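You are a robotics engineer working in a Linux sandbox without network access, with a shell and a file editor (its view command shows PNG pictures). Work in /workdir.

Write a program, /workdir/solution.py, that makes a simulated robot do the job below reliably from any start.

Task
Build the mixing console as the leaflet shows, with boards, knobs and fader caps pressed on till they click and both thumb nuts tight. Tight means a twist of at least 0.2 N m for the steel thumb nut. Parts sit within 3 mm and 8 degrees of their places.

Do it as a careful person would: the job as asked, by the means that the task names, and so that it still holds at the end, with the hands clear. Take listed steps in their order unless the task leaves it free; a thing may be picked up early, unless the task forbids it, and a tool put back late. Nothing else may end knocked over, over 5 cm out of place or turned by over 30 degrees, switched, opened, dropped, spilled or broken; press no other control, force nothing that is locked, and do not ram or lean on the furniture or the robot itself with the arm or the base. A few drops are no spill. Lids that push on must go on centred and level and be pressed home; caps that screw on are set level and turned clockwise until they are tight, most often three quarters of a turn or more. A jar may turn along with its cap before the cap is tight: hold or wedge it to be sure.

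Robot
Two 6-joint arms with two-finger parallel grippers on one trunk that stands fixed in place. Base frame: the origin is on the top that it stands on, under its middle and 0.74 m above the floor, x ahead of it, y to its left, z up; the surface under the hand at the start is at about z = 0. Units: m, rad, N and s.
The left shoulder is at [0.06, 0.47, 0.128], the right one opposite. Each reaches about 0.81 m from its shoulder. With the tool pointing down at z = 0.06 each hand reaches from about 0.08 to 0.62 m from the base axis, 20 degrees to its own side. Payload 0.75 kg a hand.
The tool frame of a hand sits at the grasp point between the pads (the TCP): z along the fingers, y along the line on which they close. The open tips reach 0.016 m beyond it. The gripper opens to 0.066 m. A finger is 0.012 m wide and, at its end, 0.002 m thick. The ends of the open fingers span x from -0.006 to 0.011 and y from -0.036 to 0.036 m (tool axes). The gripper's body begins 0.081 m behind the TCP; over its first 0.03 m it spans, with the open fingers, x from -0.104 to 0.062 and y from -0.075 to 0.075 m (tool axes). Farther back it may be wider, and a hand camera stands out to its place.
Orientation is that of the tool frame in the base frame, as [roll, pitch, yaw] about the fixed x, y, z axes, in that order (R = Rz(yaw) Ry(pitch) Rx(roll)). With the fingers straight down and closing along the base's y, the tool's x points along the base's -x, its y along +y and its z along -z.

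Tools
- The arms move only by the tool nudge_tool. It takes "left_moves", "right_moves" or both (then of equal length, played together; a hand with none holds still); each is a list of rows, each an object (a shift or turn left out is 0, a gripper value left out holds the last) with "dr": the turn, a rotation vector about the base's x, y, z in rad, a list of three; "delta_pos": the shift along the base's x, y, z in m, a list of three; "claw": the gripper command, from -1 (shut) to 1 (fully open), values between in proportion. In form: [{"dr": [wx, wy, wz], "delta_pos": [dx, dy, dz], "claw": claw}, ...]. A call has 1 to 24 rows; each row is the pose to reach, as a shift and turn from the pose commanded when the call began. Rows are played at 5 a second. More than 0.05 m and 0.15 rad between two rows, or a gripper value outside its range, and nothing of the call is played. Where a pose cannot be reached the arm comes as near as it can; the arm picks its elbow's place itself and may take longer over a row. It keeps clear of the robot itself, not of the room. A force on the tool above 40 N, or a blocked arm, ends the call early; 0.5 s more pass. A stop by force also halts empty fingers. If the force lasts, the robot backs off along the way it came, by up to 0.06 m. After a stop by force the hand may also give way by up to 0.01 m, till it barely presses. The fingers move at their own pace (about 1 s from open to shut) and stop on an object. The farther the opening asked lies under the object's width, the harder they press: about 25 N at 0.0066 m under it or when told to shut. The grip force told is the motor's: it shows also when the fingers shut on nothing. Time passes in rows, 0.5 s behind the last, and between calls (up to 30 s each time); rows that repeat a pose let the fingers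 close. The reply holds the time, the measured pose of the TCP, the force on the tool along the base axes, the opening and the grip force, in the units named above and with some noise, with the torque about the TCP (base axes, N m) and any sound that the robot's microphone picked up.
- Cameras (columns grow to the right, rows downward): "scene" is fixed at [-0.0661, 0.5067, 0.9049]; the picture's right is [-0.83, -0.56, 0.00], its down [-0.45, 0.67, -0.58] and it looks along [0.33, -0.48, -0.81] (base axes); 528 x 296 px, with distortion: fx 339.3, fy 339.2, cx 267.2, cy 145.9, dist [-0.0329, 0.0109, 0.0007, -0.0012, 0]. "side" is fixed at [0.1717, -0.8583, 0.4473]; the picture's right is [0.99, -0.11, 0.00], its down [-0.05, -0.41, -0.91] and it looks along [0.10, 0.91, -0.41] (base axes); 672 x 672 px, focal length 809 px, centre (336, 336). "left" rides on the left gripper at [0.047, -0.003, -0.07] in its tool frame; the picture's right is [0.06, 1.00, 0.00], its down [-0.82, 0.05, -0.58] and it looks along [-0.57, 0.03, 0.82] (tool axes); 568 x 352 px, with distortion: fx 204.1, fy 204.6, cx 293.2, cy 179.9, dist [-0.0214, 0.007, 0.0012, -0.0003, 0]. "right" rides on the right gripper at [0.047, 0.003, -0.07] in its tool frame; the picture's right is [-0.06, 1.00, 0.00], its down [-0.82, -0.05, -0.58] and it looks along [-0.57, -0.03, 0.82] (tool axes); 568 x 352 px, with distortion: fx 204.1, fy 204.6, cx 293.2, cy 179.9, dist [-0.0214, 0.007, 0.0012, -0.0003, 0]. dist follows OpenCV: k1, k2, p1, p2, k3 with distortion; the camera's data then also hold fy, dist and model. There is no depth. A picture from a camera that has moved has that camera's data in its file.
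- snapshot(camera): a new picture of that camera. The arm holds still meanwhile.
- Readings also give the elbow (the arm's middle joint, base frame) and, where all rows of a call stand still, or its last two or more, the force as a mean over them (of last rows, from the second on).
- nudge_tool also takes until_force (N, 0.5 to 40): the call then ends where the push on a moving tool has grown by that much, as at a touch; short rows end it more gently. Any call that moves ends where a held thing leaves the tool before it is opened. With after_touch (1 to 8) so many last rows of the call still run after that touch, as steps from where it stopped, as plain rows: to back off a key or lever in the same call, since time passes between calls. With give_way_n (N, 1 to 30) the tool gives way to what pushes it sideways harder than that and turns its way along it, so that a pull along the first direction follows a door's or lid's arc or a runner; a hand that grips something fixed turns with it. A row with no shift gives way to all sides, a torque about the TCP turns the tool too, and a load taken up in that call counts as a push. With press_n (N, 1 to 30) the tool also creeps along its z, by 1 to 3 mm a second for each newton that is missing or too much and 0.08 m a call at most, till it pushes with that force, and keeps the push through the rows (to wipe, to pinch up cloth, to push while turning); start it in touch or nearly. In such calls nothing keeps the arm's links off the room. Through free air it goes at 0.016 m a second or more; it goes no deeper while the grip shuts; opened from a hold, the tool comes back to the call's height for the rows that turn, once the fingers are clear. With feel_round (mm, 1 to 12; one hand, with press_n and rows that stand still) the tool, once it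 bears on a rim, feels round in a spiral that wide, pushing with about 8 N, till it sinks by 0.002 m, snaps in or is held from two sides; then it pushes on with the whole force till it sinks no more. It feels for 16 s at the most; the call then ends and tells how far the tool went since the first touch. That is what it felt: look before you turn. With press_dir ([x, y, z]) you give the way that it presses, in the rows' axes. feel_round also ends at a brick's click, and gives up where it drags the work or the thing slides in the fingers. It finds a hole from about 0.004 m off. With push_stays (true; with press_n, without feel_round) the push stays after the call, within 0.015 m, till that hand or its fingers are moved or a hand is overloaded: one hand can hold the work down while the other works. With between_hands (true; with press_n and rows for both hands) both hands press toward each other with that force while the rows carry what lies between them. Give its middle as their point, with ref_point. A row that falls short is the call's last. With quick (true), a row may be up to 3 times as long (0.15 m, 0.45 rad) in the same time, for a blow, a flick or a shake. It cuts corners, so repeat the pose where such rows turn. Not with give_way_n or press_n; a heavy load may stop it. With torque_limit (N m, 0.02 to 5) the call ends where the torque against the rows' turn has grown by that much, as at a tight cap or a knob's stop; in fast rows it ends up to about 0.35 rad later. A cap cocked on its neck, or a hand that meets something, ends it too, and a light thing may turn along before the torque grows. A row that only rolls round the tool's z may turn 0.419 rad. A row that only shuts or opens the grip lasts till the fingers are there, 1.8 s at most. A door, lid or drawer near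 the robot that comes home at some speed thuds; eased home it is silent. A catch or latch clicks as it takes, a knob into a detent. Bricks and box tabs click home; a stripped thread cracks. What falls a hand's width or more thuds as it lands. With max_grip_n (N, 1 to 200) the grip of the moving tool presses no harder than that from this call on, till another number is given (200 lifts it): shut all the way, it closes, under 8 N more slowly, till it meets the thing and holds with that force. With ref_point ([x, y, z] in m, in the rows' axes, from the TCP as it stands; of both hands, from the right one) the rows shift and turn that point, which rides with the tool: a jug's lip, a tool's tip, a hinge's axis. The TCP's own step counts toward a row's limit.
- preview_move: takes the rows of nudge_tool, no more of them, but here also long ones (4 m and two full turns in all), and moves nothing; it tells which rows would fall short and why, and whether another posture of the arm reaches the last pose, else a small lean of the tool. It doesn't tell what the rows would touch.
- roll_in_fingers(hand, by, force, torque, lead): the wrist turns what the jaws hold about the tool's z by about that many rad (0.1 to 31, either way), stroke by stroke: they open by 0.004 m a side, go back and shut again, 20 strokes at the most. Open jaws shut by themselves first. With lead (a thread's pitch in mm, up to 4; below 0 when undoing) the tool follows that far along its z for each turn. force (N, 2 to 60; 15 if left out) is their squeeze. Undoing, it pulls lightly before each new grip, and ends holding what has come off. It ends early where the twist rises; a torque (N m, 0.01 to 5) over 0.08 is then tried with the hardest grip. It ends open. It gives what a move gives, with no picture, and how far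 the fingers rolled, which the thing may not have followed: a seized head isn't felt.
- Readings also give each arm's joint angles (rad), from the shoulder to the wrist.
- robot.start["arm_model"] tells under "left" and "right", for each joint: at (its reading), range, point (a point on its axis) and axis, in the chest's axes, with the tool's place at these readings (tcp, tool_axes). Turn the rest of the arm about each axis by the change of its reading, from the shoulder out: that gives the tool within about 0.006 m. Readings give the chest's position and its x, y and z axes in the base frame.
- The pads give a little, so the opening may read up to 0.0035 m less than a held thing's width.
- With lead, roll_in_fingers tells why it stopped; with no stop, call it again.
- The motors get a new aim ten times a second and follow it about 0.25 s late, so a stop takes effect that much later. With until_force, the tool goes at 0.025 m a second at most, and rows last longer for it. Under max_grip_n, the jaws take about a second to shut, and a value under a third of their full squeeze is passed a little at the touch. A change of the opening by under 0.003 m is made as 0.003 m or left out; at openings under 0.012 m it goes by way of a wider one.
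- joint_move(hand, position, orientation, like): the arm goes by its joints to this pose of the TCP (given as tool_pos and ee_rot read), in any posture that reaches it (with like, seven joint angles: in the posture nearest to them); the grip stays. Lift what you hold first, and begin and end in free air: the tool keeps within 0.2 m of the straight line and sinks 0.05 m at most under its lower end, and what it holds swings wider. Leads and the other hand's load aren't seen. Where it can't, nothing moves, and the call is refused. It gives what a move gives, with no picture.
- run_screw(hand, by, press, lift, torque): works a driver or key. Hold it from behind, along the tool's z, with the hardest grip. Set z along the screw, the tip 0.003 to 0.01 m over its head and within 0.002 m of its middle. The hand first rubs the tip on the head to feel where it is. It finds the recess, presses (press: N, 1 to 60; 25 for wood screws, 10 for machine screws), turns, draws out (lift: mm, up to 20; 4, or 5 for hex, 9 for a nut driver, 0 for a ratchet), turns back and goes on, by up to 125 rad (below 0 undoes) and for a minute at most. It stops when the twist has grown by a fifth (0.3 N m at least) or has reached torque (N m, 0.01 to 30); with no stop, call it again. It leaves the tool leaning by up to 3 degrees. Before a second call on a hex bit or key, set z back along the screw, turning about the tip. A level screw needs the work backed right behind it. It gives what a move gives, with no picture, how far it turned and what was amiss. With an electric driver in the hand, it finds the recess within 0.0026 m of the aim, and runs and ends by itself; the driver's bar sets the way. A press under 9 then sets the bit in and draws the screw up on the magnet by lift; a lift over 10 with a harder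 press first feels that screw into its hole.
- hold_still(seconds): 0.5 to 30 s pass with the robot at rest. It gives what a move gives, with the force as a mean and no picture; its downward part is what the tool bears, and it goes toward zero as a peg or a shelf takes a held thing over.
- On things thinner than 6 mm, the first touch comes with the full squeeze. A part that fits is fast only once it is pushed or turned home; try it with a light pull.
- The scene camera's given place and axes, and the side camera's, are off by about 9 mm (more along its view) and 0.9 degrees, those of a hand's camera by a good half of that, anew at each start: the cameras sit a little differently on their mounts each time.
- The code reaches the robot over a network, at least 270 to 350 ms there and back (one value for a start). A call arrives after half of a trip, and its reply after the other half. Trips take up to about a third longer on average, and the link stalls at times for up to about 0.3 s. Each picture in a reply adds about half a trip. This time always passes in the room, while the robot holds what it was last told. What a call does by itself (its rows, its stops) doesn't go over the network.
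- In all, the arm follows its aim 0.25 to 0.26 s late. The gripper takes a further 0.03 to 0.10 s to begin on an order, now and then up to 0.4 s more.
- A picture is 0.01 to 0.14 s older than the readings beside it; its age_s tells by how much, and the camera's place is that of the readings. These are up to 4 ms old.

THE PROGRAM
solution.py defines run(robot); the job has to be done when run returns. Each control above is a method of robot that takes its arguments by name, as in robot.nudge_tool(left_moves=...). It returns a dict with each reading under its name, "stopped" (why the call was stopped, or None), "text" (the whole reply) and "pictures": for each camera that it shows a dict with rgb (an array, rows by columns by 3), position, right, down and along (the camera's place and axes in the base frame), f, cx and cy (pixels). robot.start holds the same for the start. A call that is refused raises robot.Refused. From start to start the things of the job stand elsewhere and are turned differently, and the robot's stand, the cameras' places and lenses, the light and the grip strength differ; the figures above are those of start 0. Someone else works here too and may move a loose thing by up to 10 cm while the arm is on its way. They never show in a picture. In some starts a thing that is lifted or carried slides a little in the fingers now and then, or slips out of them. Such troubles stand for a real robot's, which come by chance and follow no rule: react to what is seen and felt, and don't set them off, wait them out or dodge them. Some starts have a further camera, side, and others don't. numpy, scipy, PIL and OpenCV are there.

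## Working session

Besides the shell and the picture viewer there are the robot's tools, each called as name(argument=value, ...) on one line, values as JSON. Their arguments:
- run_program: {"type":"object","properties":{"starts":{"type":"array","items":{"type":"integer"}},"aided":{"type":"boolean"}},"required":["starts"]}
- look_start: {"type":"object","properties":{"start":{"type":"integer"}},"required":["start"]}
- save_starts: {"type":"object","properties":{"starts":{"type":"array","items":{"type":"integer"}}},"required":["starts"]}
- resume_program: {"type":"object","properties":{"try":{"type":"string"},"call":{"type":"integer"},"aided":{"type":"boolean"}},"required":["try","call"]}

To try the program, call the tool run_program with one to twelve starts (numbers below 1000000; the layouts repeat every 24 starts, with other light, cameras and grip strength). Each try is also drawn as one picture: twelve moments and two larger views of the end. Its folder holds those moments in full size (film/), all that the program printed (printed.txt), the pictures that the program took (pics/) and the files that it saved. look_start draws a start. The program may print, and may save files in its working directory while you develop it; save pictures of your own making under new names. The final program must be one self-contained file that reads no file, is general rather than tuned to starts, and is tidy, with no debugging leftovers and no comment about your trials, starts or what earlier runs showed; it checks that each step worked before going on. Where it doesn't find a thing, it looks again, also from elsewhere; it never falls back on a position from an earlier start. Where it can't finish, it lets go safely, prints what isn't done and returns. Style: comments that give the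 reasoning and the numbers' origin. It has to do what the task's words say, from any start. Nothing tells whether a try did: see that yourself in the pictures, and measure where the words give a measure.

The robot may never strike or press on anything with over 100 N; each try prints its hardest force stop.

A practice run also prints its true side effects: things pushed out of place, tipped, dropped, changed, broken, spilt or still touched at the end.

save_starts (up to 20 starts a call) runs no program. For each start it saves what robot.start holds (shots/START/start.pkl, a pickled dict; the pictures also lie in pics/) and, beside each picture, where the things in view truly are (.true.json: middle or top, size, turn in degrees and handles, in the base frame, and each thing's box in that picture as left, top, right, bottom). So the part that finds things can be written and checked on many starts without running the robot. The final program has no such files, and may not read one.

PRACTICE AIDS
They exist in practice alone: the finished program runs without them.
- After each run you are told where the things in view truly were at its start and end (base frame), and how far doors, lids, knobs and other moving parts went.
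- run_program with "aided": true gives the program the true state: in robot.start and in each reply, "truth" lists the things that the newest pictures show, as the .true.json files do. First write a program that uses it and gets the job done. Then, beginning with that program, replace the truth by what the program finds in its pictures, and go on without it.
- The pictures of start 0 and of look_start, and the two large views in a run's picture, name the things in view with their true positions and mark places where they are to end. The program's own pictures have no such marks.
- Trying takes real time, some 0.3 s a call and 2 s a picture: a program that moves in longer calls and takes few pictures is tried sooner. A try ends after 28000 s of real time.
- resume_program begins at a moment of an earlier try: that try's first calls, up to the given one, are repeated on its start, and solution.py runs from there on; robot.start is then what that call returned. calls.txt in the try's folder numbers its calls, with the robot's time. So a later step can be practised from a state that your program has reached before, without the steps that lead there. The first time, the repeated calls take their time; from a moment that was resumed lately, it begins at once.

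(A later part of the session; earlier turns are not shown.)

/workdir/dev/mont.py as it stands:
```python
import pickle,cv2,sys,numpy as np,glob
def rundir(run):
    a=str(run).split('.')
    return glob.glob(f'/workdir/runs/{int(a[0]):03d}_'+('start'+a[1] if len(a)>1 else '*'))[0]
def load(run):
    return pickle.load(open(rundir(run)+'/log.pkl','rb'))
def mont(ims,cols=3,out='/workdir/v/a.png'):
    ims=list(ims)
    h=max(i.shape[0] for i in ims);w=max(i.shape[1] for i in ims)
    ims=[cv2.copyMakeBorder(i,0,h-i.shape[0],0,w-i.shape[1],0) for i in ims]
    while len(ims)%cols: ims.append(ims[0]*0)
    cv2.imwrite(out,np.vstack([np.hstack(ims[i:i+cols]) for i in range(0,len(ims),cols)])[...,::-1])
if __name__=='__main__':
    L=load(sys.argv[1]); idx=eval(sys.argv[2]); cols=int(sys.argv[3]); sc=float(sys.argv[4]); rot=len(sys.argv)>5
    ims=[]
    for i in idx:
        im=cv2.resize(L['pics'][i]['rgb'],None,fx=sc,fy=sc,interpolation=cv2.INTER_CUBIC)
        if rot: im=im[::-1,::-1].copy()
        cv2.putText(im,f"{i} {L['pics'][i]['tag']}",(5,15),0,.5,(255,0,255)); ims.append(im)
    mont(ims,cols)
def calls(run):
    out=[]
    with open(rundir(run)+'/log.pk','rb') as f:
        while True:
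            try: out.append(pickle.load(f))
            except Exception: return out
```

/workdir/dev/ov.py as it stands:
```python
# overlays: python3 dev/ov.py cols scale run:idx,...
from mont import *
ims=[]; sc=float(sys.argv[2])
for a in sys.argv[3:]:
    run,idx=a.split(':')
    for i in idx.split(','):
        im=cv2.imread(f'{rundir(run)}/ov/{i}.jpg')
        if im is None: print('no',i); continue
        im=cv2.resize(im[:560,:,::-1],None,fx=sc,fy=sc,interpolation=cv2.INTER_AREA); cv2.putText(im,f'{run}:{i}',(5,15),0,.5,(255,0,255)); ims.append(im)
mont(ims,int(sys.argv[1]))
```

```bash
cd /workdir && ls runs/040_start191 runs/040_start191/film; ls runs/040_start191/pics | head -80; cat dev/lib.py; cat dev/ed.py; cat nt
```

```text
runs/040_start191:
calls.txt
film
film.png
pics
printed.txt
solution.py

runs/040_start191/film:
00_0s.png
01_25s.png
02_55s.png
03_73s.png
04_99s.png
05_132s.png
06_156s.png
07_199s.png
08_237s.png
09_279s.png
10_350s.png
11_407s.png
000_left.json
000_left.png
000_right.json
000_right.png
000_scene.json
000_scene.png
000_side.json
000_side.png
001_left.json
001_left.png
002_right.json
002_right.png
006_left.json
006_left.png
008_left.json
008_left.png
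011_left.json
011_left.png
015_right.json
015_right.png
017_right.json
017_right.png
021_left.json
021_left.png
024_left.json
024_left.png
028_right.json
028_right.png
031_right.json
031_right.png
033_right.json
033_right.png
040_right.json
040_right.png
042_right.json
042_right.png
045_right.json
045_right.png
047_right.json
047_right.png
051_left.json
051_left.png
054_left.json
054_left.png
056_left.json
056_left.png
059_left.json
059_left.png
061_left.json
061_left.png
064_left.json
064_left.png
066_left.json
066_left.png
070_left.json
070_left.png
074_left.json
074_left.png
080_left.json
080_left.png
086_left.json
086_left.png
089_left.json
089_left.png
096_left.json
096_left.png
103_left.json
103_left.png
106_left.json
106_left.png
110_left.json
110_left.png
116_left.json
116_left.png
119_left.json
119_left.png
121_left.json
121_left.png
129_left.json
129_left.png
import os
os.environ["OMP_NUM_THREADS"]=os.environ["OPENBLAS_NUM_THREADS"]="1"
import sys,glob,os,pickle
sys.path.insert(0,'/workdir/dev')
from mont import *
for f in sorted(glob.glob('/workdir/src/[a-y]_*.py')): exec(compile(open(f).read(),f,'exec'))
exec(compile(open('/workdir/dev/dbg.py').read(),'/workdir/dev/dbg.py','exec'))
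np.set_printoptions(precision=3,suppress=True,linewidth=200)
from scipy.optimize import least_squares
def campose(p):
    R=np.array([p['right'],p['down'],p['along']]).T; u,_,v=np.linalg.svd(R); return pose(p['position'],u@v)
def toolpose(r,h): return pose(r[h+'_tool_pos'],Rotation.from_euler('xyz',r[h+'_ee_rot']).as_matrix())
SH={'left':np.array([.06,.47,.128]),'right':np.array([.06,-.47,.128])}
U=np.r_[[1/DEG]*3,[1e3]*3]
def sub(f,a,b,n=1):
    f='/workdir/'+f; s=open(f).read(); assert a in s,(f,a); open(f,'w').write(s.replace(a,b,n))
def between(f,a,z,b):
    f='/workdir/'+f; s=open(f).read(); i=s.index(a); j=s.index(z,i) if z else len(s); open(f,'w').write(s[:i]+b+s[j:])
#!/bin/bash
# nt run.start from to [grep pattern] : notes between two call numbers
d=$(ls -d /workdir/runs/$(printf %03d ${1%%.*})_start${1##*.}); awk -v a=$2 -v b=$3 '/^\[/{n=substr($1,2)+0} n>=a&&n<=b' $d/notes.txt | grep -E "${4:-.}" | sed -E 's/^\[([0-9]+) [0-9]+s\] +/\1 /; s/ +/ /g; s/\[ /[/g; s/ \]/]/g' | cut -c1-${W:-200}
```

```bash
cd /workdir && ./mk '{"limit":0,"stop_at":"front thumb nut"}'
```

```text
(no output)
```

run_program(starts=[191,215], aided=true)

```text
start 191: the program ran to its end; ended at 380 s after 187 calls; force stops 0; side effects: none; picture: runs/041_start191/film.png
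truly, at the start (base frame, m): console case middle [0.218, 0.017, 0.024], turned 96.0 degrees; needle meter middle [0.007, 0.243, 0.011], turned 67.0 degrees; faceplate middle [0.217, -0.297, 0.014], turned 94.0 degrees; red channel board middle [0.208, 0.264, 0.016], turned 98.0 degrees; yellow channel board middle [0.205, 0.198, 0.016], turned 86.0 degrees; green channel board middle [0.201, 0.324, 0.016], turned 87.0 degrees; blue channel board middle [0.234, 0.416, 0.016], turned 85.0 degrees; steel thumb nut middle [0.012, 0.135, 0.007], turned 62.0 degrees; steel thumb nut middle [-0.053, 0.237, 0.007], turned 67.0 degrees; red fader cap middle [0.066, 0.182, 0.007], turned 85.0 degrees; console knob middle [-0.018, -0.107, 0.009], turned 71.0 degrees; yellow fader cap middle [0.072, 0.339, 0.007], turned 96.0 degrees; console knob middle [0.065, -0.323, 0.009], turned 82.0 degrees; green fader cap middle [0.063, 0.22, 0.007], turned 112.0 degrees; console knob middle [0.055, -0.152, 0.009], turned 67.0 degrees; blue fader cap middle [0.065, 0.272, 0.007], turned 65.0 degrees
truly, at the end (base frame, m): console case middle [0.218, 0.017, 0.024], turned 96.0 degrees; needle meter middle [0.161, 0.01, 0.017], turned 96.0 degrees; faceplate middle [0.217, -0.297, 0.014], turned 94.0 degrees; red channel board middle [0.242, -0.041, 0.028], turned 96.0 degrees; yellow channel board middle [0.238, -0.001, 0.028], turned 97.0 degrees; green channel board middle [0.233, 0.039, 0.028], turned 96.0 degrees; blue channel board middle [0.229, 0.079, 0.028], turned 96.0 degrees; steel thumb nut middle [0.012, 0.135, 0.007], turned 62.0 degrees; steel thumb nut middle [-0.053, 0.237, 0.007], turned 67.0 degrees; red fader cap middle [0.066, 0.182, 0.007], turned 85.0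 degrees; console knob middle [-0.018, -0.107, 0.009], turned 71.0 degrees; yellow fader cap middle [0.072, 0.339, 0.007], turned 96.0 degrees; console knob middle [0.065, -0.323, 0.009], turned 82.0 degrees; green fader cap middle [0.063, 0.22, 0.007], turned 112.0 degrees; console knob middle [0.055, -0.152, 0.009], turned 67.0 degrees; blue fader cap middle [0.065, 0.272, 0.007], turned 65.0 degrees

start 215: the program ran to its end; ended at 243 s after 115 calls; force stops 0; side effects: none; picture: runs/041_start215/film.png
truly, at the start (base frame, m): console case middle [0.218, 0.017, 0.024], turned 96.0 degrees; needle meter middle [0.007, 0.243, 0.011], turned 67.0 degrees; faceplate middle [0.217, -0.297, 0.014], turned 94.0 degrees; red channel board middle [0.208, 0.264, 0.016], turned 98.0 degrees; yellow channel board middle [0.205, 0.198, 0.016], turned 86.0 degrees; green channel board middle [0.201, 0.324, 0.016], turned 87.0 degrees; blue channel board middle [0.234, 0.416, 0.016], turned 85.0 degrees; steel thumb nut middle [0.012, 0.135, 0.007], turned 62.0 degrees; steel thumb nut middle [-0.053, 0.237, 0.007], turned 67.0 degrees; red fader cap middle [0.066, 0.182, 0.007], turned 85.0 degrees; console knob middle [-0.018, -0.107, 0.009], turned 71.0 degrees; yellow fader cap middle [0.072, 0.339, 0.007], turned 96.0 degrees; console knob middle [0.065, -0.323, 0.009], turned 82.0 degrees; green fader cap middle [0.063, 0.22, 0.007], turned 112.0 degrees; console knob middle [0.055, -0.152, 0.009], turned 67.0 degrees; blue fader cap middle [0.065, 0.272, 0.007], turned 65.0 degrees
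truly, at the end (base frame, m): console case middle [0.218, 0.017, 0.024], turned 96.0 degrees; needle meter middle [0.16, 0.01, 0.017], turned 96.0 degrees; faceplate middle [0.217, -0.297, 0.014], turned 94.0 degrees; red channel board middle [0.242, -0.041, 0.028], turned 96.0 degrees; yellow channel board middle [0.205, 0.198, 0.016], turned 85.0 degrees; green channel board middle [0.201, 0.324, 0.016], turned 87.0 degrees; blue channel board middle [0.234, 0.416, 0.016], turned 85.0 degrees; steel thumb nut middle [0.012, 0.135, 0.007], turned 62.0 degrees; steel thumb nut middle [-0.053, 0.237, 0.007], turned 67.0 degrees; red fader cap middle [0.066, 0.182, 0.007], turned 85.0 degrees; console knob middle [-0.018, -0.107, 0.009], turned 71.0 degrees; yellow fader cap middle [0.072, 0.339, 0.007], turned 96.0 degrees; console knob middle [0.065, -0.323, 0.009], turned 82.0 degrees; green fader cap middle [0.063, 0.22, 0.007], turned 112.0 degrees; console knob middle [0.055, -0.152, 0.009], turned 67.0 degrees; blue fader cap middle [0.065, 0.272, 0.007], turned 65.0 degrees
```

```bash
cd /workdir; ./nt 41.191 0 999 'SETBACK|PLAN|SEARCH|leaflet' | tail -40; echo; ./nt 41.215 105 120 | tail -30; ls runs/041_start191/st runs/041_start215/st
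```

```text
2 SEARCH [30. 0. 0.] 0.37 True ['case']
14 SEARCH [1.8 0.1 0.] 0.37 True ['leaflet']
17 look case 0.93/303 2.0; leaflet 0.79/56 6.0;
17 cands leaflet 0.60/0.00/0 [-10.5 34.4]; leaflet 0.58/0.06/79 [-1.4 24.6]; leaflet 0.57/0.13/45 [-6.4 9.6]; leaflet 0.50/0.19/103 [4.3 13.3]; leaflet 0.59/0.79/56 [18.4 -32.5];
17 SEARCH [49. -25. 0.] 0.27 True ['plate', 'red board', 'yellow board', 'green board', 'blue board', 'meter']
20 SEARCH [40. -25. 0.] 0.27 True ['plate', 'red board', 'yellow board', 'green board', 'blue board', 'meter']
22 SEARCH [31. -25. 0.] 0.27 True ['plate', 'red board', 'yellow board', 'green board', 'blue board', 'meter']
24 SEARCH [22. -25. 0.] 0.27 True ['red board', 'yellow board', 'green board', 'blue board', 'meter', 'red cap']
28 SEARCH [13. -25. 0.] 0.27 True ['red board', 'yellow board', 'green board', 'blue board', 'meter', 'red cap']
30 look case 0.95/460 1.7; leaflet 0.08/87 7.9; plate 0.96/102 0.6; yellow board 0.97/106 2.9; knob 1.00/43 4.8;
30 SEARCH [4. -25. 0.] 0.27 True ['red board', 'green board', 'blue board', 'meter', 'red cap', 'yellow cap']
32 look case 0.93/221 0.8; leaflet 0.42/53 62.6; plate 0.92/73 0.4; knob 0.95/19 0.6; red cap 1.00/39 3.5; nut 0.88/50 5.9; knob 1.00/21 0.1; knob 1.00/21 0.1; knob 0.82/44 6.9;
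32 SEARCH [-5. -25. 0.] 0.27 True ['red board', 'green board', 'blue board', 'meter', 'yellow cap', 'green cap']
34 look case 0.89/165 1.0; leaflet 0.39/36 47.2; plate 1.00/14 0.5; nut 0.55/26 0.6; knob 1.00/14 0.4; knob 1.00/10 0.2; knob 0.85/17 0.2;
34 SEARCH [49. 25. 0.] 0.27 True ['red board', 'green board', 'blue board', 'meter', 'yellow cap', 'green cap']
37 SEARCH [40. 25. 0.] 0.27 True ['red board', 'green board', 'blue board', 'meter', 'yellow cap', 'green cap']
39 SEARCH [31. 25. 0.] 0.27 True ['red board', 'green board', 'blue board', 'meter', 'yellow cap', 'green cap']
41 SEARCH [22. 25. 0.] 0.27 True ['red board', 'green board', 'blue board', 'meter', 'yellow cap', 'green cap']
43 SEARCH [13. 25. 0.] 0.27 True ['green board', 'meter', 'yellow cap', 'green cap', 'blue cap', 'nut']
45 SEARCH [4. 25. 0.] 0.27 True ['meter', 'nut']
47 SEARCH [-5. 25. 0.] 0.27 True ['nut']
49 PLAN meter 0.56 left open 62.0 grip 0.0 margin 0.31 0.59 None
76 PLAN red board 0.91 left open 26.0 grip 0.16 margin 0.47 0.4 None
107 PLAN yellow board 0.04 left open 26.0 grip 0.0 margin 0.52 0.55 None
133 PLAN green board 0.33 left open 26.0 grip 0.16 margin 0.31 0.53 None
160 PLAN blue board 0.21 left open 26.0 grip 0.0 margin 0.25 0.54 None
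187 SETBACK no arm can take the plate to its place

106 look case 0.92/703 0.1; red board 0.95/258 0.3;
106 SEATED red board True True [0. 0. 0. 0. -0. 0.]
106 CHECK seated red board est [240.7 -40.6 28.] true-est [1.3 -0.4 -0.] yaw 96.47 96.0 tilt 0.04 0
106 SEAT yellow board
106 PLAN yellow board 0.04 left open 26.0 grip 0.0 margin 0.52 0.55 None
108 look case 0.88/733 0.2; yellow board 0.98/237 0.5; green board 0.98/162 0.0; blue board 0.95/157 0.2;
108 cands plate 0.30/0.05/353 [24.3 29.6]; plate 0.27/0.15/167 [29.6 38.5];
108 way round yellow board 0.98 0.54
111 look yellow board 0.98/310 0.4;
112 settle [-0. 0. 0.1 -0.9 -0.1 -5.1]
113 settle [-0.3 -0.3 0.1 -0.1 0.4 -0.]
114 shut 11.1
114 CHECK shut yellow board est [203.3 197.9 16.] true-est [1.7 -0.9 -0.] yaw 85.97 86.0 tilt 0.0 0
115 SAID stopped in row 7 (left hand): the held thing left the tool; the commanded pose is now the measured one | stopped in row 7 (left hand): the held thing left the tool; the commanded pose is now 
115 SETBACK the left arm stopped: stopped in row 7 (left hand): the held thing left the tool; the commanded pose is now the measured one
115 END cpu 37.82
runs/041_start191/st:
107.pk
133.pk
160.pk
187.pk
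49.pk
76.pk

runs/041_start215/st:
106.pk
115.pk
51.pk
76.pk
```

```bash
cd /workdir && cat src/j_sight.py
```

```text
# ---------------------------------------------------------------------------
# Finding the things and keeping track of them.
# ---------------------------------------------------------------------------

# A thing looks the same after this turn.
PERIODS = {"cap": np.pi, "knob": DEG, "nut": DEG}
# Turned end for end about this y, a thing looks nearly the same: its fader or its dial stays in place.
FALSE_MIDDLES = {"board": -13 * MM, "meter": 1.5 * MM}
# How else a small part can lie after a fall: its turn about z, then its tilt about x (degrees).
TUMBLES = {"nut": [(0, 90), (0, 180)], "knob": [(0, 90), (0, 180)], "cap": [(90, 90), (90, 180), (0, 90)]}
# A large part doesn't tumble, but it may come to lie askew on other things, about this high.
PERCHES = (0.005, 0.025, 0.045)


class Part(Node):
    def __init__(self, belief, kind, shape, colour=None):
        super().__init__(belief, np.eye(4), np.zeros((6, 6)))
        self.kind, self.shape, self.colour = kind, shape, colour
        self.name = f"{colour} {kind}" if colour else kind
        self.period = PERIODS.get(kind, 2 * np.pi)
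        self.rest = LEAFLET_REST if kind == "leaflet" else np.eye(4)  # its pose over a spot on the table
        self.pattern = leaflet_pattern() if kind == "leaflet" else pattern_of(shape, self.period)
        self.roughness = spread(2, 3) * (kind == "leaflet")  # of the easel's lean and ledge
        self.found, self.fallen = False, False
        self.mistakes = []  # places where it was thought to lie after a fall, but didn't
        self.leeway = None  # how it may slide unseen
        self.best_share = 0.0  # of its edges that matched since it was picked up
        self.grip, self.source, self.failures = None, None, collections.Counter()

    @property
    def place(self):
        return self.pose[:3, 3]

    @property
    def loose(self):
        return self.parent is None and self.kind not in ("case", "leaflet")

    @property
    def upright(self):
        return self.rest[2, 2] > 0.9

    @property
    def perched(self):
        return self.fallen and self.kind not in TUMBLES

    @property
    def unevenness(self):
        return spread([7, 7, 0], [0, 0, 12]) * self.perched

    def rests(self):
        """The ways in which it may lie, each with a turn on the table that its pattern wouldn't tell."""
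        yield (np.eye(4) if self.fallen else self.rest), 0
        for yaw, tilt in TUMBLES.get(self.kind, ()) if self.fallen else ():
            rest = self.shape.resting(turn([tilt * DEG, 0, 0]) @ turn(UP * yaw * DEG))
            for turned in np.arange(0, self.period if tilt == 180 else 2 * np.pi, 30 * DEG):
                yield rest, turned

    def lay_down(self, frame, degrees, millimetres, level=0.0):
        """Takes it to be at rest about under a pose."""
        flat, back = frame @ inverse(self.rest), inverse(self.rest)
        doubt = carried(spread([0.05, 0.05, degrees], [millimetres, millimetres, 0.1]), back)
        self.reset(pose([*flat[:2, 3], level], yaw=yaw_of(flat)) @ self.rest, doubt + self.roughness + self.unevenness)
        # The leaflet's long edge tells little of where its ends are.
        along = 20 if self.kind == "leaflet" else 4
        self.found, self.leeway = True, carried(spread([0, 0, min(8, 0.25 / self.shape.radius)], [along, 4, 0]), back)

    def miss(self):
        """It isn't where it was thought to be."""
        self.found, self.mistakes = False, self.mistakes + [self.place] * self.fallen

    def lose(self):
        """Takes it to have fallen, somewhere near where it was."""
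        self.reset(pose(self.place), np.zeros((6, 6)))
        self.found, self.fallen, self.mistakes = False, True, []


class Sight:
    def __init__(self, link, belief):
        self.link, self.belief = link, belief
        # Large things come first, so that no corner of them is taken for a small one.
        things = [("case", case_shape()), ("leaflet", leaflet_shape()), ("plate", plate_shape())]
        things += [("board", board_shape(colour), name) for name, colour in COLOURS.items()]
        things += [("meter", meter_shape())] + [("cap", cap_shape(colour), name) for name, colour in COLOURS.items()]
        things += [("nut", nut_shape())] * len(STUDS) + [("knob", knob_shape())] * len(LANES)
        self.parts = [Part(belief, *thing) for thing in things]

    def check_mount(self, arm, view):
        """Finds how the camera sits on the hand from where it sees the fingers."""
        frame, covariance = self.belief.expect(arm.tool, arm.camera)

        def make_trace(tool):
            return finger_trace(view, tool, arm.opening)

        start = search(view, make_trace, frame, covariance)
        fit = fit_edges(view, make_trace, start, frame, covariance + spread(0.1, 0.3), (12, 6, 3))
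        note("mount", arm.hand, fit.share, fit.count)  #DEV
        if fit.share > 0.6:
            self.belief.learn(arm.tool, arm.camera, fit)

    def snap(self, arm, calibrate=False):
        view = arm.take_picture(self.link.call("snapshot", camera=arm.hand)["pictures"][arm.hand])
        if calibrate:
            self.check_mount(arm, view)
        hide_fingers(view, inverse(arm.camera.frame), arm.opening)
        return view

    def join(self, part, whole):
        """From now on a part is seen as a piece of another."""
        whole.shape = whole.shape.joined(part.shape, apply(inverse(whole.pose), part.place))
        whole.pattern = pattern_of(whole.shape)
        self.parts.remove(part)

    def neighbours(self, arm, part, frame):
        """The other parts that may hide a part or lie behind it, with their poses in the camera's frame."""
        camera, middle, result = inverse(arm.camera.pose), apply(frame, part.shape.centre), []
        for other in self.parts:
            if other.found and other is not part:
                seen = camera @ other.pose
                centre = apply(seen, other.shape.centre)
                apart = norm(centre / norm(centre) - middle / norm(middle))
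                if apart < 1.2 * (other.shape.radius / norm(centre) + part.shape.radius / norm(middle)):
                    result.append((other, seen))
        return result

    def fit(self, arm, view, part, frame, covariance):
        others = self.neighbours(arm, part, frame)
        shape = NUT_TOP if part.kind == "nut" and part.found and part.upright else part.shape

        def make_trace(guess):
            # Most of an error is the camera's, so all that isn't in the hand shares it.
            shared = guess @ inverse(frame)
            bodies = [(other.shape, seen if arm.held in (part, other) else shared @ seen) for other, seen in others]
            return trace(view, shape, guess, bodies, MAT)

        start = search(view, make_trace, frame, covariance)
        # A wide reach mends a poor start, but may lure a good one to other edges.
        fit = max((fit_edges(view, make_trace, start, frame, 2 * covariance + spread(0.3, 0.5), reaches)
                   for reaches in ((6, 3), (2, 2))), key=lambda fit: fit.share)
        # Blur makes a thing seem up to half a pixel larger or smaller, and so nearer or farther.
        eye = inverse(fit.frame)[:3, 3]
        error = 0.4 * norm(eye) / (view.focal[0] * part.shape.radius)
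        fit.inexact = fit.inexact + spread(1.5 * error / DEG, 0) + part.roughness
        # A held part shows the same error in picture after picture, so each counts for less.
        fit.inexact[3:, 3:] += np.outer(eye, eye) * error ** 2 * (6 if part is arm.held else 1)
        fit.moved = twist_of(inverse(frame) @ fit.frame); part.last = arm.camera.frame[:3, :3] @ (fit.frame - frame)[:3, 3] * 1e3  #DEV
        return fit

    def track(self, arm, view, part):
        """Looks for a part where it is expected or may have slid to; None if the picture can't tell."""
        frame, covariance = self.belief.expect(part, arm.camera)
        fit, leeway, slid = self.fit(arm, view, part, frame, covariance), part.leeway, False
        DBG.fits.append((part, fit))  #DEV
        if fit.count < 10:
            return None
        if leeway is not None and (fit.share < 0.65 or fit.gain(frame, covariance, leeway) > 3):
            wider = self.fit(arm, view, part, frame, covariance + leeway)
            slid = wider.count >= 12 and wider.share > max(0.65, fit.share - 0.02, 0.84 * part.best_share)
            slid = slid and wider.gain(frame, covariance, leeway) > 3
            if slid:
                note("  SLID", part.name, fit.share, wider.share, wider.gain(frame, covariance, leeway), wider.moved * U); DBG.fits[-1] = part, wider  #DEV
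                part.loosen(leeway)
                fit = wider
        part.best_share = max(part.best_share, fit.share) if part is arm.held else 0.0
        if fit.share > 0.55:
            self.belief.learn(part, arm.camera, fit)
            return True
        return None if fit.share > 0.4 else False  # blur and the hand's shadow can spoil half of the edges

    def check_way_round(self, arm, view, part):
        """Tries a part that has a near twin the other way round too, and keeps the better."""
        if part.kind in FALSE_MIDDLES:
            frame = inverse(arm.camera.pose) @ part.pose
            twin = frame @ pose([0, 2 * FALSE_MIDDLES[part.kind], 0], yaw=np.pi)
            doubt = spread([0.3, 0.3, 1], [1, 4, 0.5])
            same, other = (self.fit(arm, view, part, guess, doubt) for guess in (frame, twin))
            note("  way round", part.name, same.share, other.share)  #DEV
            if other.share > same.share + 0.04:
                part.lay_down(arm.camera.pose @ other.frame, 20, 50)
                self.belief.learn(part, arm.camera, other)

    def is_free(self, arm, part, frame, level):
        """Whether a pose in the camera's frame isn't taken by a larger thing, nor has twice proved wrong."""
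        bodies = [(other.shape, seen) for other, seen in self.neighbours(arm, part, frame)
                  if other.shape.radius >= part.shape.radius]
        depth = cast_all(bodies, apply(frame, [part.shape.centre]), MAT)[0][0]
        mistakes = sum(norm(place - (arm.camera.pose @ frame)[:3, 3]) < 0.02 for place in part.mistakes)
        return (depth > 1 if level else np.isinf(depth)) and mistakes < 2

    def spots(self, arm, view, part):
        """Where the colours speak for a part: a score, a pose in the camera's frame and a level for each."""
        camera, pattern = arm.camera.pose, part.pattern
        # A cut-off corner of a large thing can look like a small one, so those have to show whole.
        least_shown = np.interp(pattern.radius, (0.04, 0.07, 0.12), (0.93, 0.65, 0.5))
        least_score = np.interp(pattern.radius, (0.02, 0.07), (0.45, 0.25)) * (0.7 if part.fallen else 1)
        for level in PERCHES if part.perched else (0,):
            room = inverse(camera) @ pose(UP * level)
            for score, place in pattern.spot(view, room, camera[:3, 3], 1.15 * camera[2, 3], 5):
                frame = room @ place
                shown = view.shows(view.project(apply(frame, pattern.points))).mean()
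                if score > least_score and shown > least_shown and self.is_free(arm, part, frame @ part.rest, level):
                    yield score, frame, level
        if part.fallen and not part.perched:
            case = inverse(camera) @ self.parts[0].pose
            for score, place in blots(view, self.parts[0].shape, case):
                yield score, case @ pose(place), place[2]

    def find(self, arm, view, part):
        """Searches a picture for a part: first by its colours, then by its edges."""
        camera, covariance = self.belief.expect(arm.camera, None)
        pattern, tilt = part.pattern, np.sqrt(np.trace(covariance[:3, :3]) / 3)
        slip = max(0.7 * pattern.step, 0.1 * pattern.radius)
        doubt = spread(np.array([tilt, tilt, 0.7 * pattern.step / pattern.radius]) / DEG,
                       np.array([slip, slip, 0.1 * pattern.step]) / MM) + part.unevenness
        fits = []
        for (score, place, level), (rest, yaw) in itertools.product(self.spots(arm, view, part), part.rests()):
            frame = place @ pose(yaw=yaw) @ rest
            depth = np.r_[0, 0, 0, inverse(frame)[:3, 3]] * (0.01 + tilt)
            fit = self.fit(arm, view, part, frame, carried(doubt, inverse(rest)) + np.outer(depth, depth))
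            DBG.cands.append((part.name + f"@{tilt_of(rest) / DEG:.0f},{level}" * part.fallen, score, fit.share, fit.count, (camera @ place)[:2, 3])); DBG.tried.append((part, fit, frame))  #DEV
            if fit.share > 0.7 and self.is_free(arm, part, fit.frame, level):
                fits.append((score * fit.share ** 4, fit, rest, level))
        if fits:
            _, fit, part.rest, level = max(fits, key=lambda entry: entry[0])
            part.lay_down(camera @ fit.frame, 20, 50, level)
            self.belief.learn(part, arm.camera, fit)
            DBG.fits.append((part, fit)); check(part, "found")  #DEV

    def look(self, arm, parts):
        """Takes a picture and tracks some parts in it."""
        view = self.snap(arm)
        result = {part: self.track(arm, view, part) for part in parts}; show(view); return result  #DEV
        return {part: self.track(arm, view, part) for part in parts}

    def take_stock(self, arm, view, parts=None):
        """Checks that the things in view are still there, and searches it for the missing ones."""
        view.tints = tint_picture(view)
        lying = [part for part in parts or self.parts if part.parent is None]
        for part in lying:
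            offset = part.place - arm.camera.pose[:3, 3]
            if part.found and norm(offset[:2]) < part.shape.radius - offset[2]:
                points = apply(inverse(arm.camera.pose) @ part.pose, part.shape.fixed_edges[0][::5])
                shown = view.shows(view.project(points)).mean()
                # Only a full and steep view can tell that a thing is gone.
                telling = part.loose and shown > 0.7 and norm(offset[:2]) < -0.6 * offset[2]
                if shown > 0.3 and self.track(arm, view, part) is False and telling:
                    note("  GONE", part.name)  #DEV
                    part.found = False
        for part in lying:
            if not part.found:
                self.find(arm, view, part)
        show(view)  #DEV
```

```bash
cd /workdir/dev && python3 ov.py 2 0.7 41.191:17 41.191:30 41.191:32 41.191:34 && cd .. && ./nt 41.191 0 999 'leaflet' | tail -20; cat src/c_parts.py | grep -n -i -A6 leaflet
```

```text
14 SEARCH [1.8 0.1 0.] 0.37 True ['leaflet']
17 look case 0.93/303 2.0; leaflet 0.79/56 6.0;
17 cands leaflet 0.60/0.00/0 [-10.5 34.4]; leaflet 0.58/0.06/79 [-1.4 24.6]; leaflet 0.57/0.13/45 [-6.4 9.6]; leaflet 0.50/0.19/103 [4.3 13.3]; leaflet 0.59/0.79/56 [18.4 -32.5];
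30 look case 0.95/460 1.7; leaflet 0.08/87 7.9; plate 0.96/102 0.6; yellow board 0.97/106 2.9; knob 1.00/43 4.8;
32 look case 0.93/221 0.8; leaflet 0.42/53 62.6; plate 0.92/73 0.4; knob 0.95/19 0.6; red cap 1.00/39 3.5; nut 0.88/50 5.9; knob 1.00/21 0.1; knob 1.00/21 0.1; knob 0.82/44 6.9;
34 look case 0.89/165 1.0; leaflet 0.39/36 47.2; plate 1.00/14 0.5; nut 0.55/26 0.6; knob 1.00/14 0.4; knob 1.00/10 0.2; knob 0.85/17 0.2;
9:LANES = dict(zip(COLOURS, (-60, -20, 20, 60)))  # the leaflet's order, from the left
10-STUDS = ((100, -58), (-100, 58))
11-HANDLES = ((103, 28), (-103, -28))
12-BLACK, WHITE, STEEL, SLATE, CREAM = (35, 35, 35), (235, 235, 230), (190, 190, 190), (62, 62, 68), (215, 210, 190)
13-FLOOR, BOARD_LEVEL, PLATE_LEVEL = 6, 12, 28  # the heights in the case at which parts rest
14-PIN_TOP, PLATE_TOP, LEVER_TOP, SHAFT_TOP, STUD_TOP = 21, 30, 30, 32, 48
15-BOARD_Y, METER_Y = -18, 58  # in the case
--
85:def leaflet_shape():
86-    """An A3 card. Only its lower part is traced: the rest is seen against the wall."""
87-    return Shape([box(0, 148.5, 420, 297, -2, 0, WHITE, WHITE, False), patch(0, 50, 420, 100, 0, WHITE)])
88-
89-
90-# The knurl's edges seem to move with what lies behind them, which would tilt a fit by some
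91-# degrees. So an upright nut is tracked by its top alone.
--
94:LEAFLET_REST = pose([0, -0.04, 0.004], turn([60 * DEG, 0, 0]))  # it leans back on its easel
```

View /workdir/v/a.png

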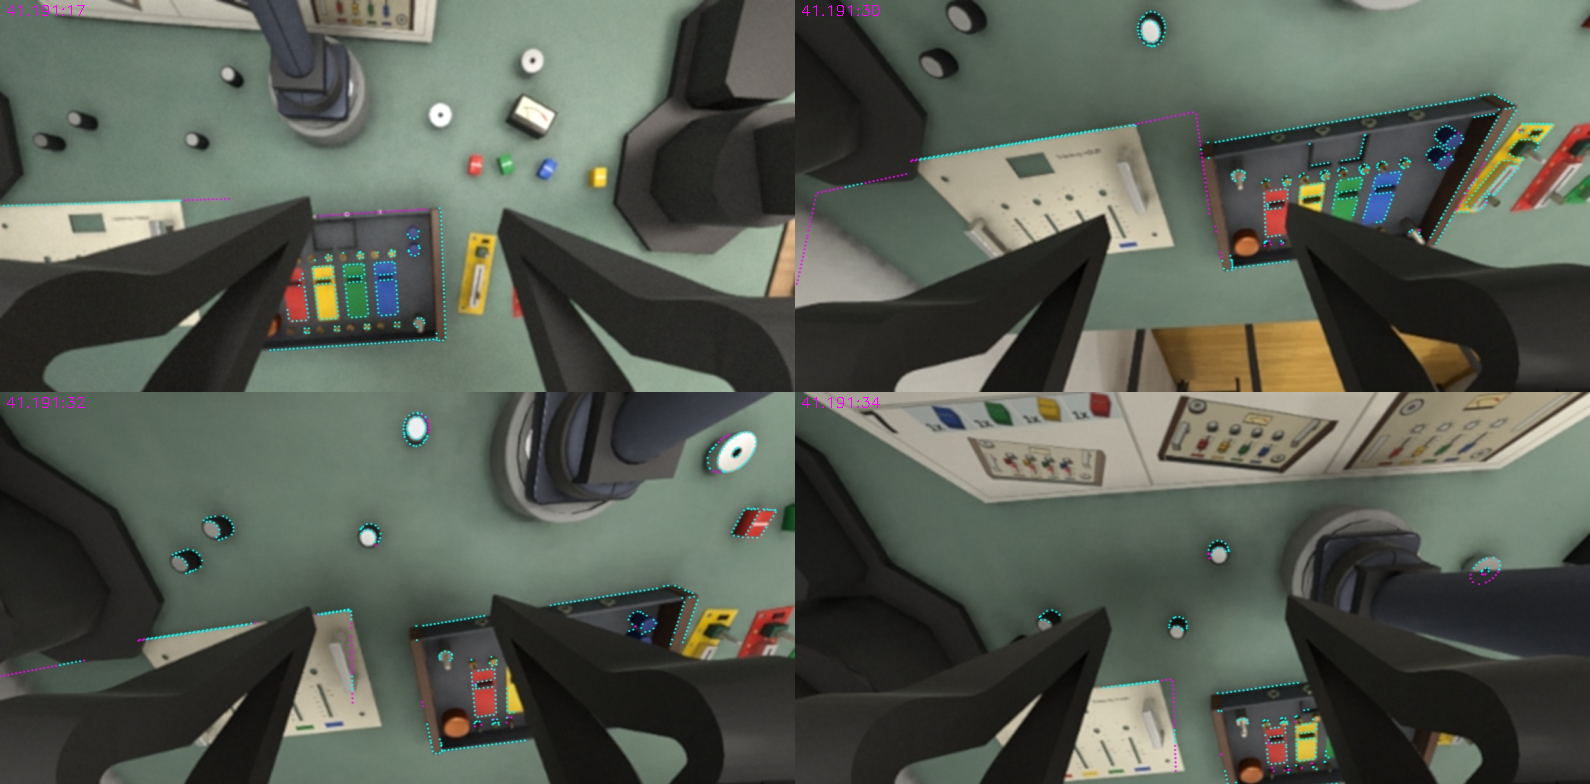

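```bash
cd /workdir && cat src/i_spot.py
```

```text
# ---------------------------------------------------------------------------
# Spotting a thing on the mat by its colours, with no idea of where it lies.
# ---------------------------------------------------------------------------

MAT = (115, 140, 122)
GLARE = 40  # added to strong colours, to lie between how they look with and without it


def tint(rgb):
    """A colour's difference from the mat's; logarithmic, so that the light shifts all alike."""
    return np.log((np.float32(rgb) + 15) / (np.float32(MAT) + 15)) @ OPPONENT.T


def tint_picture(view):
    """All tints of a view, less the cast that the mat shows in it."""
    tints, cast = tint(view.smooth), np.zeros(3, np.float32)
    samples = tints[::6, ::6][view.open[::6, ::6] > 0]
    for width in (0.1, 0.07, 0.05, 0.04):
        weights = np.exp(-0.5 * (norm((samples - cast) * [0.2, 1, 1]) / width) ** 2)
        cast = np.float32((weights @ samples + cast) / (weights.sum() + 1))
    return tints - cast


def is_strong(tints):
    return norm(tints[..., 1:]) > 0.3


def likeness(seen, wanted):
    """1 where a tint leaves the mat's in the wanted direction and far enough, down to 0."""
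    # Glare washes a strong colour out, so there the brightness counts little and the hue much.
    strong = is_strong(wanted)
    weights = np.float32(np.where(strong[..., None], [0.25, 1, 1], 1))
    seen, wanted = seen * weights, wanted * weights
    along = (seen * wanted).sum(axis=-1) / norm(wanted)
    aligned = np.clip(along / (norm(seen) + 1e-6), 0, 1) ** 3
    return np.clip(along / (0.4 * norm(wanted)), 0, 1) * np.where(strong, aligned ** 2, aligned)


def bareness(seen):
    """1 for the mat, in light or shade."""
    return np.clip(2 - norm(seen * np.float32([0.3, 1, 1])) / 0.08, 0, 1)


def scattered(points, count):
    """Some of the points, as far from each other as can be."""
    picked, distance = [], norm(points - points.mean(axis=0))
    for _ in range(min(count, len(points))):
        picked.append(points[np.argmax(distance)])
        distance = np.minimum(distance, norm(points - picked[-1]))
    return np.array(picked)


class Pattern:
    """Groups of points that should show a colour each, and a ring that should show the mat."""

    def __init__(self, groups, ring, height, step, period=2 * np.pi):
        # The thing itself hides the mat behind it, so the ring is tried at foot and top.
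        self.points = np.float32(np.vstack([points for points, _ in groups] + [ring, ring + UP * height]))
        self.wanted = np.vstack([np.tile(tint(colour), (len(points), 1)) for points, colour in groups])
        sizes = np.array([len(points) for points, _ in groups] + [len(ring)])
        self.members = np.float32(np.repeat(np.eye(len(sizes)), sizes, axis=0))
        self.weights = np.r_[np.sqrt(sizes[:-1]) / np.sqrt(sizes[:-1]).sum(), 1]
        self.radius, self.step, self.period = norm(ring).max(), step, period
        self.yaws = np.linspace(0, period, int(0.6 * period * self.radius / step) + 1, endpoint=False)
        angles = np.arange(6) * np.pi / 3
        self.core = 0.4 * norm(ring).min() * np.c_[np.cos(angles), np.sin(angles), 0 * angles]
        self.core = np.vstack([self.core, np.zeros(3)]) + UP * groups[0][0][:, 2].mean()

    @staticmethod
    def sample(view, points):
        pixels = np.float32(view.project(points))
        return cv2.remap(view.tints, pixels, None, cv2.INTER_LINEAR), view.shows(pixels)

    def scores(self, view, room, places, yaws):
        """From 0 to 1 for each place and yaw; room is the room's frame in the camera's."""
        turns = np.float32(room[:3, :3] @ turn(np.outer(yaws, UP)))
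        shifts = np.float32(apply(room, places))[:, None]
        seen, shown = self.sample(view, self.points @ turns.transpose(0, 2, 1) + shifts)
        count = len(self.wanted)
        ring = bareness(seen[:, count:])
        if is_strong(self.wanted[0]):  # more of its own colour: it is the corner of something larger
            ring = ring - 0.7 * likeness(seen[:, count:], self.wanted[0]) ** 2
        ring = np.maximum(*np.split(ring * shown[:, count:], 2, axis=1))
        match = np.hstack([likeness(seen[:, :count], self.wanted), ring])
        shown = shown[:, :len(self.members)]
        # A hidden point counts as a poor match, but less than one that is seen.
        means = np.where(shown, match, 0.05) @ self.members / (np.where(shown, 1, 0.25) @ self.members)
        return np.exp(np.log(np.maximum(0.97 * means, 0) + 0.03) @ self.weights)

    def spot(self, view, room, middle, reach, count):
        """The best few poses within reach of a point, as (score, pose) pairs."""
        places = grid(middle - reach, middle + reach, self.step).reshape(-1, 3)
        places = places[view.shows(view.project(apply(room, places[:, None] + self.core))).any(axis=1)]
        hopeful = []
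        for some in np.array_split(places, len(places) // 20000 + 1) if len(places) else ():
            seen, shown = self.sample(view, apply(room, some[:, None] + self.core))
            hopeful += list(some[(likeness(seen, self.wanted[0]) * shown).sum(axis=1) > 0.3 * shown.sum(axis=1)])
        if not hopeful:
            return []
        places, found = np.array(hopeful[:30000]), []
        table = np.array([self.scores(view, room, places, [yaw]) for yaw in self.yaws])
        while len(found) < count and table.max() > 0.12:
            row, column = np.unravel_index(table.argmax(), table.shape)
            near = norm(places - places[column]) < self.radius
            alike = np.abs(wrap(self.yaws - self.yaws[row], self.period)) < 2
            # The same thing seen end for end is a rival.
            for rivals in (table * np.outer(alike, near), table * np.outer(~alike, near)):
                row, column = np.unravel_index(rivals.argmax(), table.shape)
                if rivals.max() > 0.12:
                    found.append(self.refine(view, room, places[column], self.yaws[row]))
            table[:, near] = 0
        return found

    def refine(self, view, room, place, yaw):
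        for size in (0.6 * self.step, 0.3 * self.step):
            tried = place + size * GUESSES[:80, :3] * [1, 1, 0], yaw + 1.5 * size / self.radius * GUESSES[:80, 3]
            scores = self.scores(view, room, *tried)
            place, yaw = (values[np.argsort(-scores)[:4]].mean(axis=0) for values in tried)
        return scores.max(), pose(place, yaw=yaw)


def pattern_of(shape, period=2 * np.pi):
    """Takes a pattern from a shape as it looks from above."""
    size = shape.high - shape.low
    step = np.clip(0.2 * size[:2].min(), 3 * MM, 10 * MM)
    ground = grid(shape.low - 0.012, shape.high + 0.012, step / 4)
    rays = ground.reshape(-1, 3) - 10 * UP
    depth, colour = shape.cast(10 * UP, rays)
    points = 10 * UP + np.minimum(depth, 1)[:, None] * rays
    names = np.array([MAT, BLACK, WHITE, *COLOURS.values()])
    name = likeness(tint(colour)[:, None], tint(names[1:])).argmax(axis=1)
    groups = []
    for index in range(len(names) - 1):
        inside = np.uint8((name == index) & np.isfinite(depth)).reshape(ground.shape[:2])
        inside = cv2.erode(inside, np.ones((3, 3), np.uint8)).ravel() > 0
        if inside.sum() >= 12:
            groups.append((inside.sum(), scattered(points[inside], int(1.6 * inside.sum() ** 0.35)),
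                           np.median(colour[inside], axis=0) + GLARE * (index > 1)))
    groups.sort(key=lambda group: -group[0])
    groups = [group[1:] for group in groups if group[0] > 0.02 * groups[0][0]]  # a coarse search misses details
    covered = np.uint8(np.isfinite(depth)).reshape(ground.shape[:2])
    # The ring keeps 5 mm off at least, as bright colours bleed that far.
    away = cv2.distanceTransform(1 - covered, cv2.DIST_L2, 5) - max(3, 5 * MM / (step / 4))
    return Pattern(groups, scattered(ground[(away > 0) & (away < 1.3)], 16), min(size[2], 15 * MM), step, period)


def leaflet_pattern():
    card = apply(LEAFLET_REST, grid([-0.205, 0.005], [0.205, 0.12], 0.05).reshape(-1, 3))
    ring = [[x, -0.012, 0.007] for x in np.linspace(-0.2, 0.2, 9)]
    ring += [[x, y, 0] for x in (-0.222, 0.222) for y in (0.005, 0.02, 0.035)]
    return Pattern([(card, WHITE)], apply(LEAFLET_REST, ring), 0.01, 0.014)


def blots(view, console, frame):
    """Where the faceplate on the console looks darker than it should, as (score, place) pairs."""
    places = grid(console.low, console.high, 2 * MM) + UP * PLATE_TOP * MM
    rays = apply(frame, places + UP * 6 * MM)  # half a small part's height
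    pixels, colours = view.project(rays), cast_all([(console, frame)], rays.reshape(-1, 3), MAT)[1]
    bare = (colours.reshape(rays.shape) == CREAM).all(axis=2) & view.shows(pixels)
    bare = cv2.erode(np.uint8(bare), np.ones((3, 3), np.uint8)) > 0
    bare &= rays @ frame[:3, 2] < -0.74 * norm(rays)  # seen steeply, as it mirrors things otherwise
    for handle in HANDLES:  # their shadows
        bare &= (np.abs(places[..., :2] / MM - handle) > (14, 39)).any(axis=2)
    if bare.any():
        seen = view.colours(pixels).min(axis=2)
        scores = cv2.GaussianBlur(np.clip(3 - 3 * seen / np.median(seen[bare]), 0, 1) * bare, (0, 0), 4)
        for _ in range(3):
            place = places.reshape(-1, 3)[scores.argmax()]
            if scores.max() > 0.17:
                yield scores.max(), place
            scores[norm(places - place) < 0.015] = 0
```

```bash
cd /workdir && for d in runs/03[3-8]_* runs/041*; do [ -f $d/notes.txt ] && [ -f $d/log.pk ] && grep -q "SEARCH.*\['leaflet" $d/notes.txt && echo $(basename $d) $(grep -c "SEARCH.*\['leaflet" $d/notes.txt) $(grep ' look ' $d/notes.txt | grep -o 'leaflet [0-9.]*/[0-9]* [0-9.]*' | sed 's/leaflet //; s/ [0-9.]*$//' | head -12 | tr '\n' ' '); done; du -sh runs; df -h /workdir | tail -1
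```

```text
036_start100 1 1.00/122 1.00/96 1.00/77 1.00/54 1.00/62 1.00/112 1.00/82 1.00/43 1.00/60 1.00/68 0.93/58 1.00/60
036_start88 1 1.00/104 1.00/120 1.00/80 1.00/52 1.00/74 1.00/95 1.00/84 1.00/46 1.00/68 1.00/95 0.99/85 1.00/62
036_start89 1 1.00/105 1.00/106 1.00/83 1.00/60 1.00/67 1.00/102 0.99/98 1.00/51 0.95/55 1.00/118 0.99/81 0.96/77
036_start90 1 1.00/102 1.00/68 1.00/62 1.00/52 1.00/137 1.00/117 1.00/60 1.00/109 1.00/122
036_start91 1 1.00/97 1.00/131 1.00/111 1.00/70 1.00/69 1.00/73 1.00/52 0.90/59 1.00/75 1.00/77 1.00/62 1.00/136
036_start92 1 1.00/99 1.00/128 1.00/110 0.99/67 1.00/63 1.00/72 1.00/68 1.00/75 1.00/68 1.00/82 1.00/67 1.00/55
036_start93 1 1.00/121 1.00/138 1.00/110 1.00/56 1.00/68 1.00/94 1.00/62 1.00/66 1.00/77 1.00/136 1.00/113 1.00/57
036_start94 1 1.00/105 1.00/103 1.00/70 0.98/52 1.00/59 1.00/109 1.00/113 1.00/90 0.98/52 1.00/91 1.00/19 1.00/98
036_start96 1 0.71/92 0.76/50 1.00/150 0.96/109 1.00/67 1.00/140 1.00/156 1.00/73 0.99/87
036_start97 1 1.00/115 1.00/118 1.00/107 1.00/52 1.00/67 1.00/91 1.00/86 1.00/69 1.00/83 1.00/71 1.00/62 1.00/69
036_start98 1 1.00/121 1.00/132 1.00/120 1.00/58 1.00/75 1.00/105 1.00/62 1.00/106 1.00/69 0.99/77 1.00/119 1.00/137
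036_start99 1 1.00/111 1.00/118 1.00/93 1.00/52 1.00/69 0.99/83 1.00/64 1.00/60 0.99/89 1.00/63 1.00/66 1.00/60
038_start101 1 1.00/120 1.00/125 1.00/105 1.00/41 1.00/48 1.00/59 1.00/54 1.00/159 0.97/66 1.00/70 1.00/42 1.00/41
038_start102 1 1.00/105 1.00/130 1.00/122 0.88/51 1.00/68 1.00/72 1.00/66 1.00/77 0.86/78 1.00/192 0.85/62 1.00/98
038_start103 1 1.00/121 1.00/153 1.00/113 1.00/59 1.00/82 1.00/78 1.00/105 1.00/57 1.00/73 1.00/70 1.00/122 1.00/78
038_start104 1 1.00/102 1.00/96 1.00/65 1.00/57 1.00/64 1.00/113 1.00/108 1.00/44 1.00/50 1.00/55 1.00/161 1.00/74
038_start105 1 1.00/122 1.00/103 1.00/82 1.00/56 1.00/66 1.00/113 1.00/112 1.00/96 0.98/62 1.00/68 1.00/61 0.96/80
038_start106 1 1.00/103 1.00/118 1.00/76 1.00/52 1.00/64 1.00/70 1.00/47 1.00/61 1.00/70 1.00/107 0.98/82 1.00/62
038_start107 1 1.00/121 1.00/49 1.00/146 1.00/103 1.00/67 1.00/72 1.00/66 1.00/118 1.00/159 1.00/57 0.98/53 1.00/29
038_start108 1 1.00/114 1.00/111 1.00/75 0.91/45 1.00/60 1.00/69 1.00/157 1.00/84 1.00/186 1.00/93 1.00/40 1.00/60
038_start109 1 1.00/111 1.00/67 1.00/71 0.73/49 1.00/60 1.00/119 1.00/109 1.00/73 1.00/56 1.00/62 0.97/67 1.00/68
038_start110 1 1.00/122 1.00/86 1.00/47 0.92/61 1.00/113 1.00/97 1.00/46 0.94/82 1.00/183 1.00/114 1.00/36 1.00/51
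038_start111 1 1.00/120 1.00/65 0.87/45 1.00/55 1.00/126 1.00/114 1.00/45 1.00/69 1.00/183 1.00/78 1.00/99 1.00/146
038_start167 6 1.00/103 1.00/138 0.99/82 1.00/20
041_start191 1 0.79/56 0.08/87 0.42/53 0.39/36
041_start215 3 1.00/132 1.00/135 0.99/81
18G	runs
/dev/vda        252G   20G   62G  25% /
```

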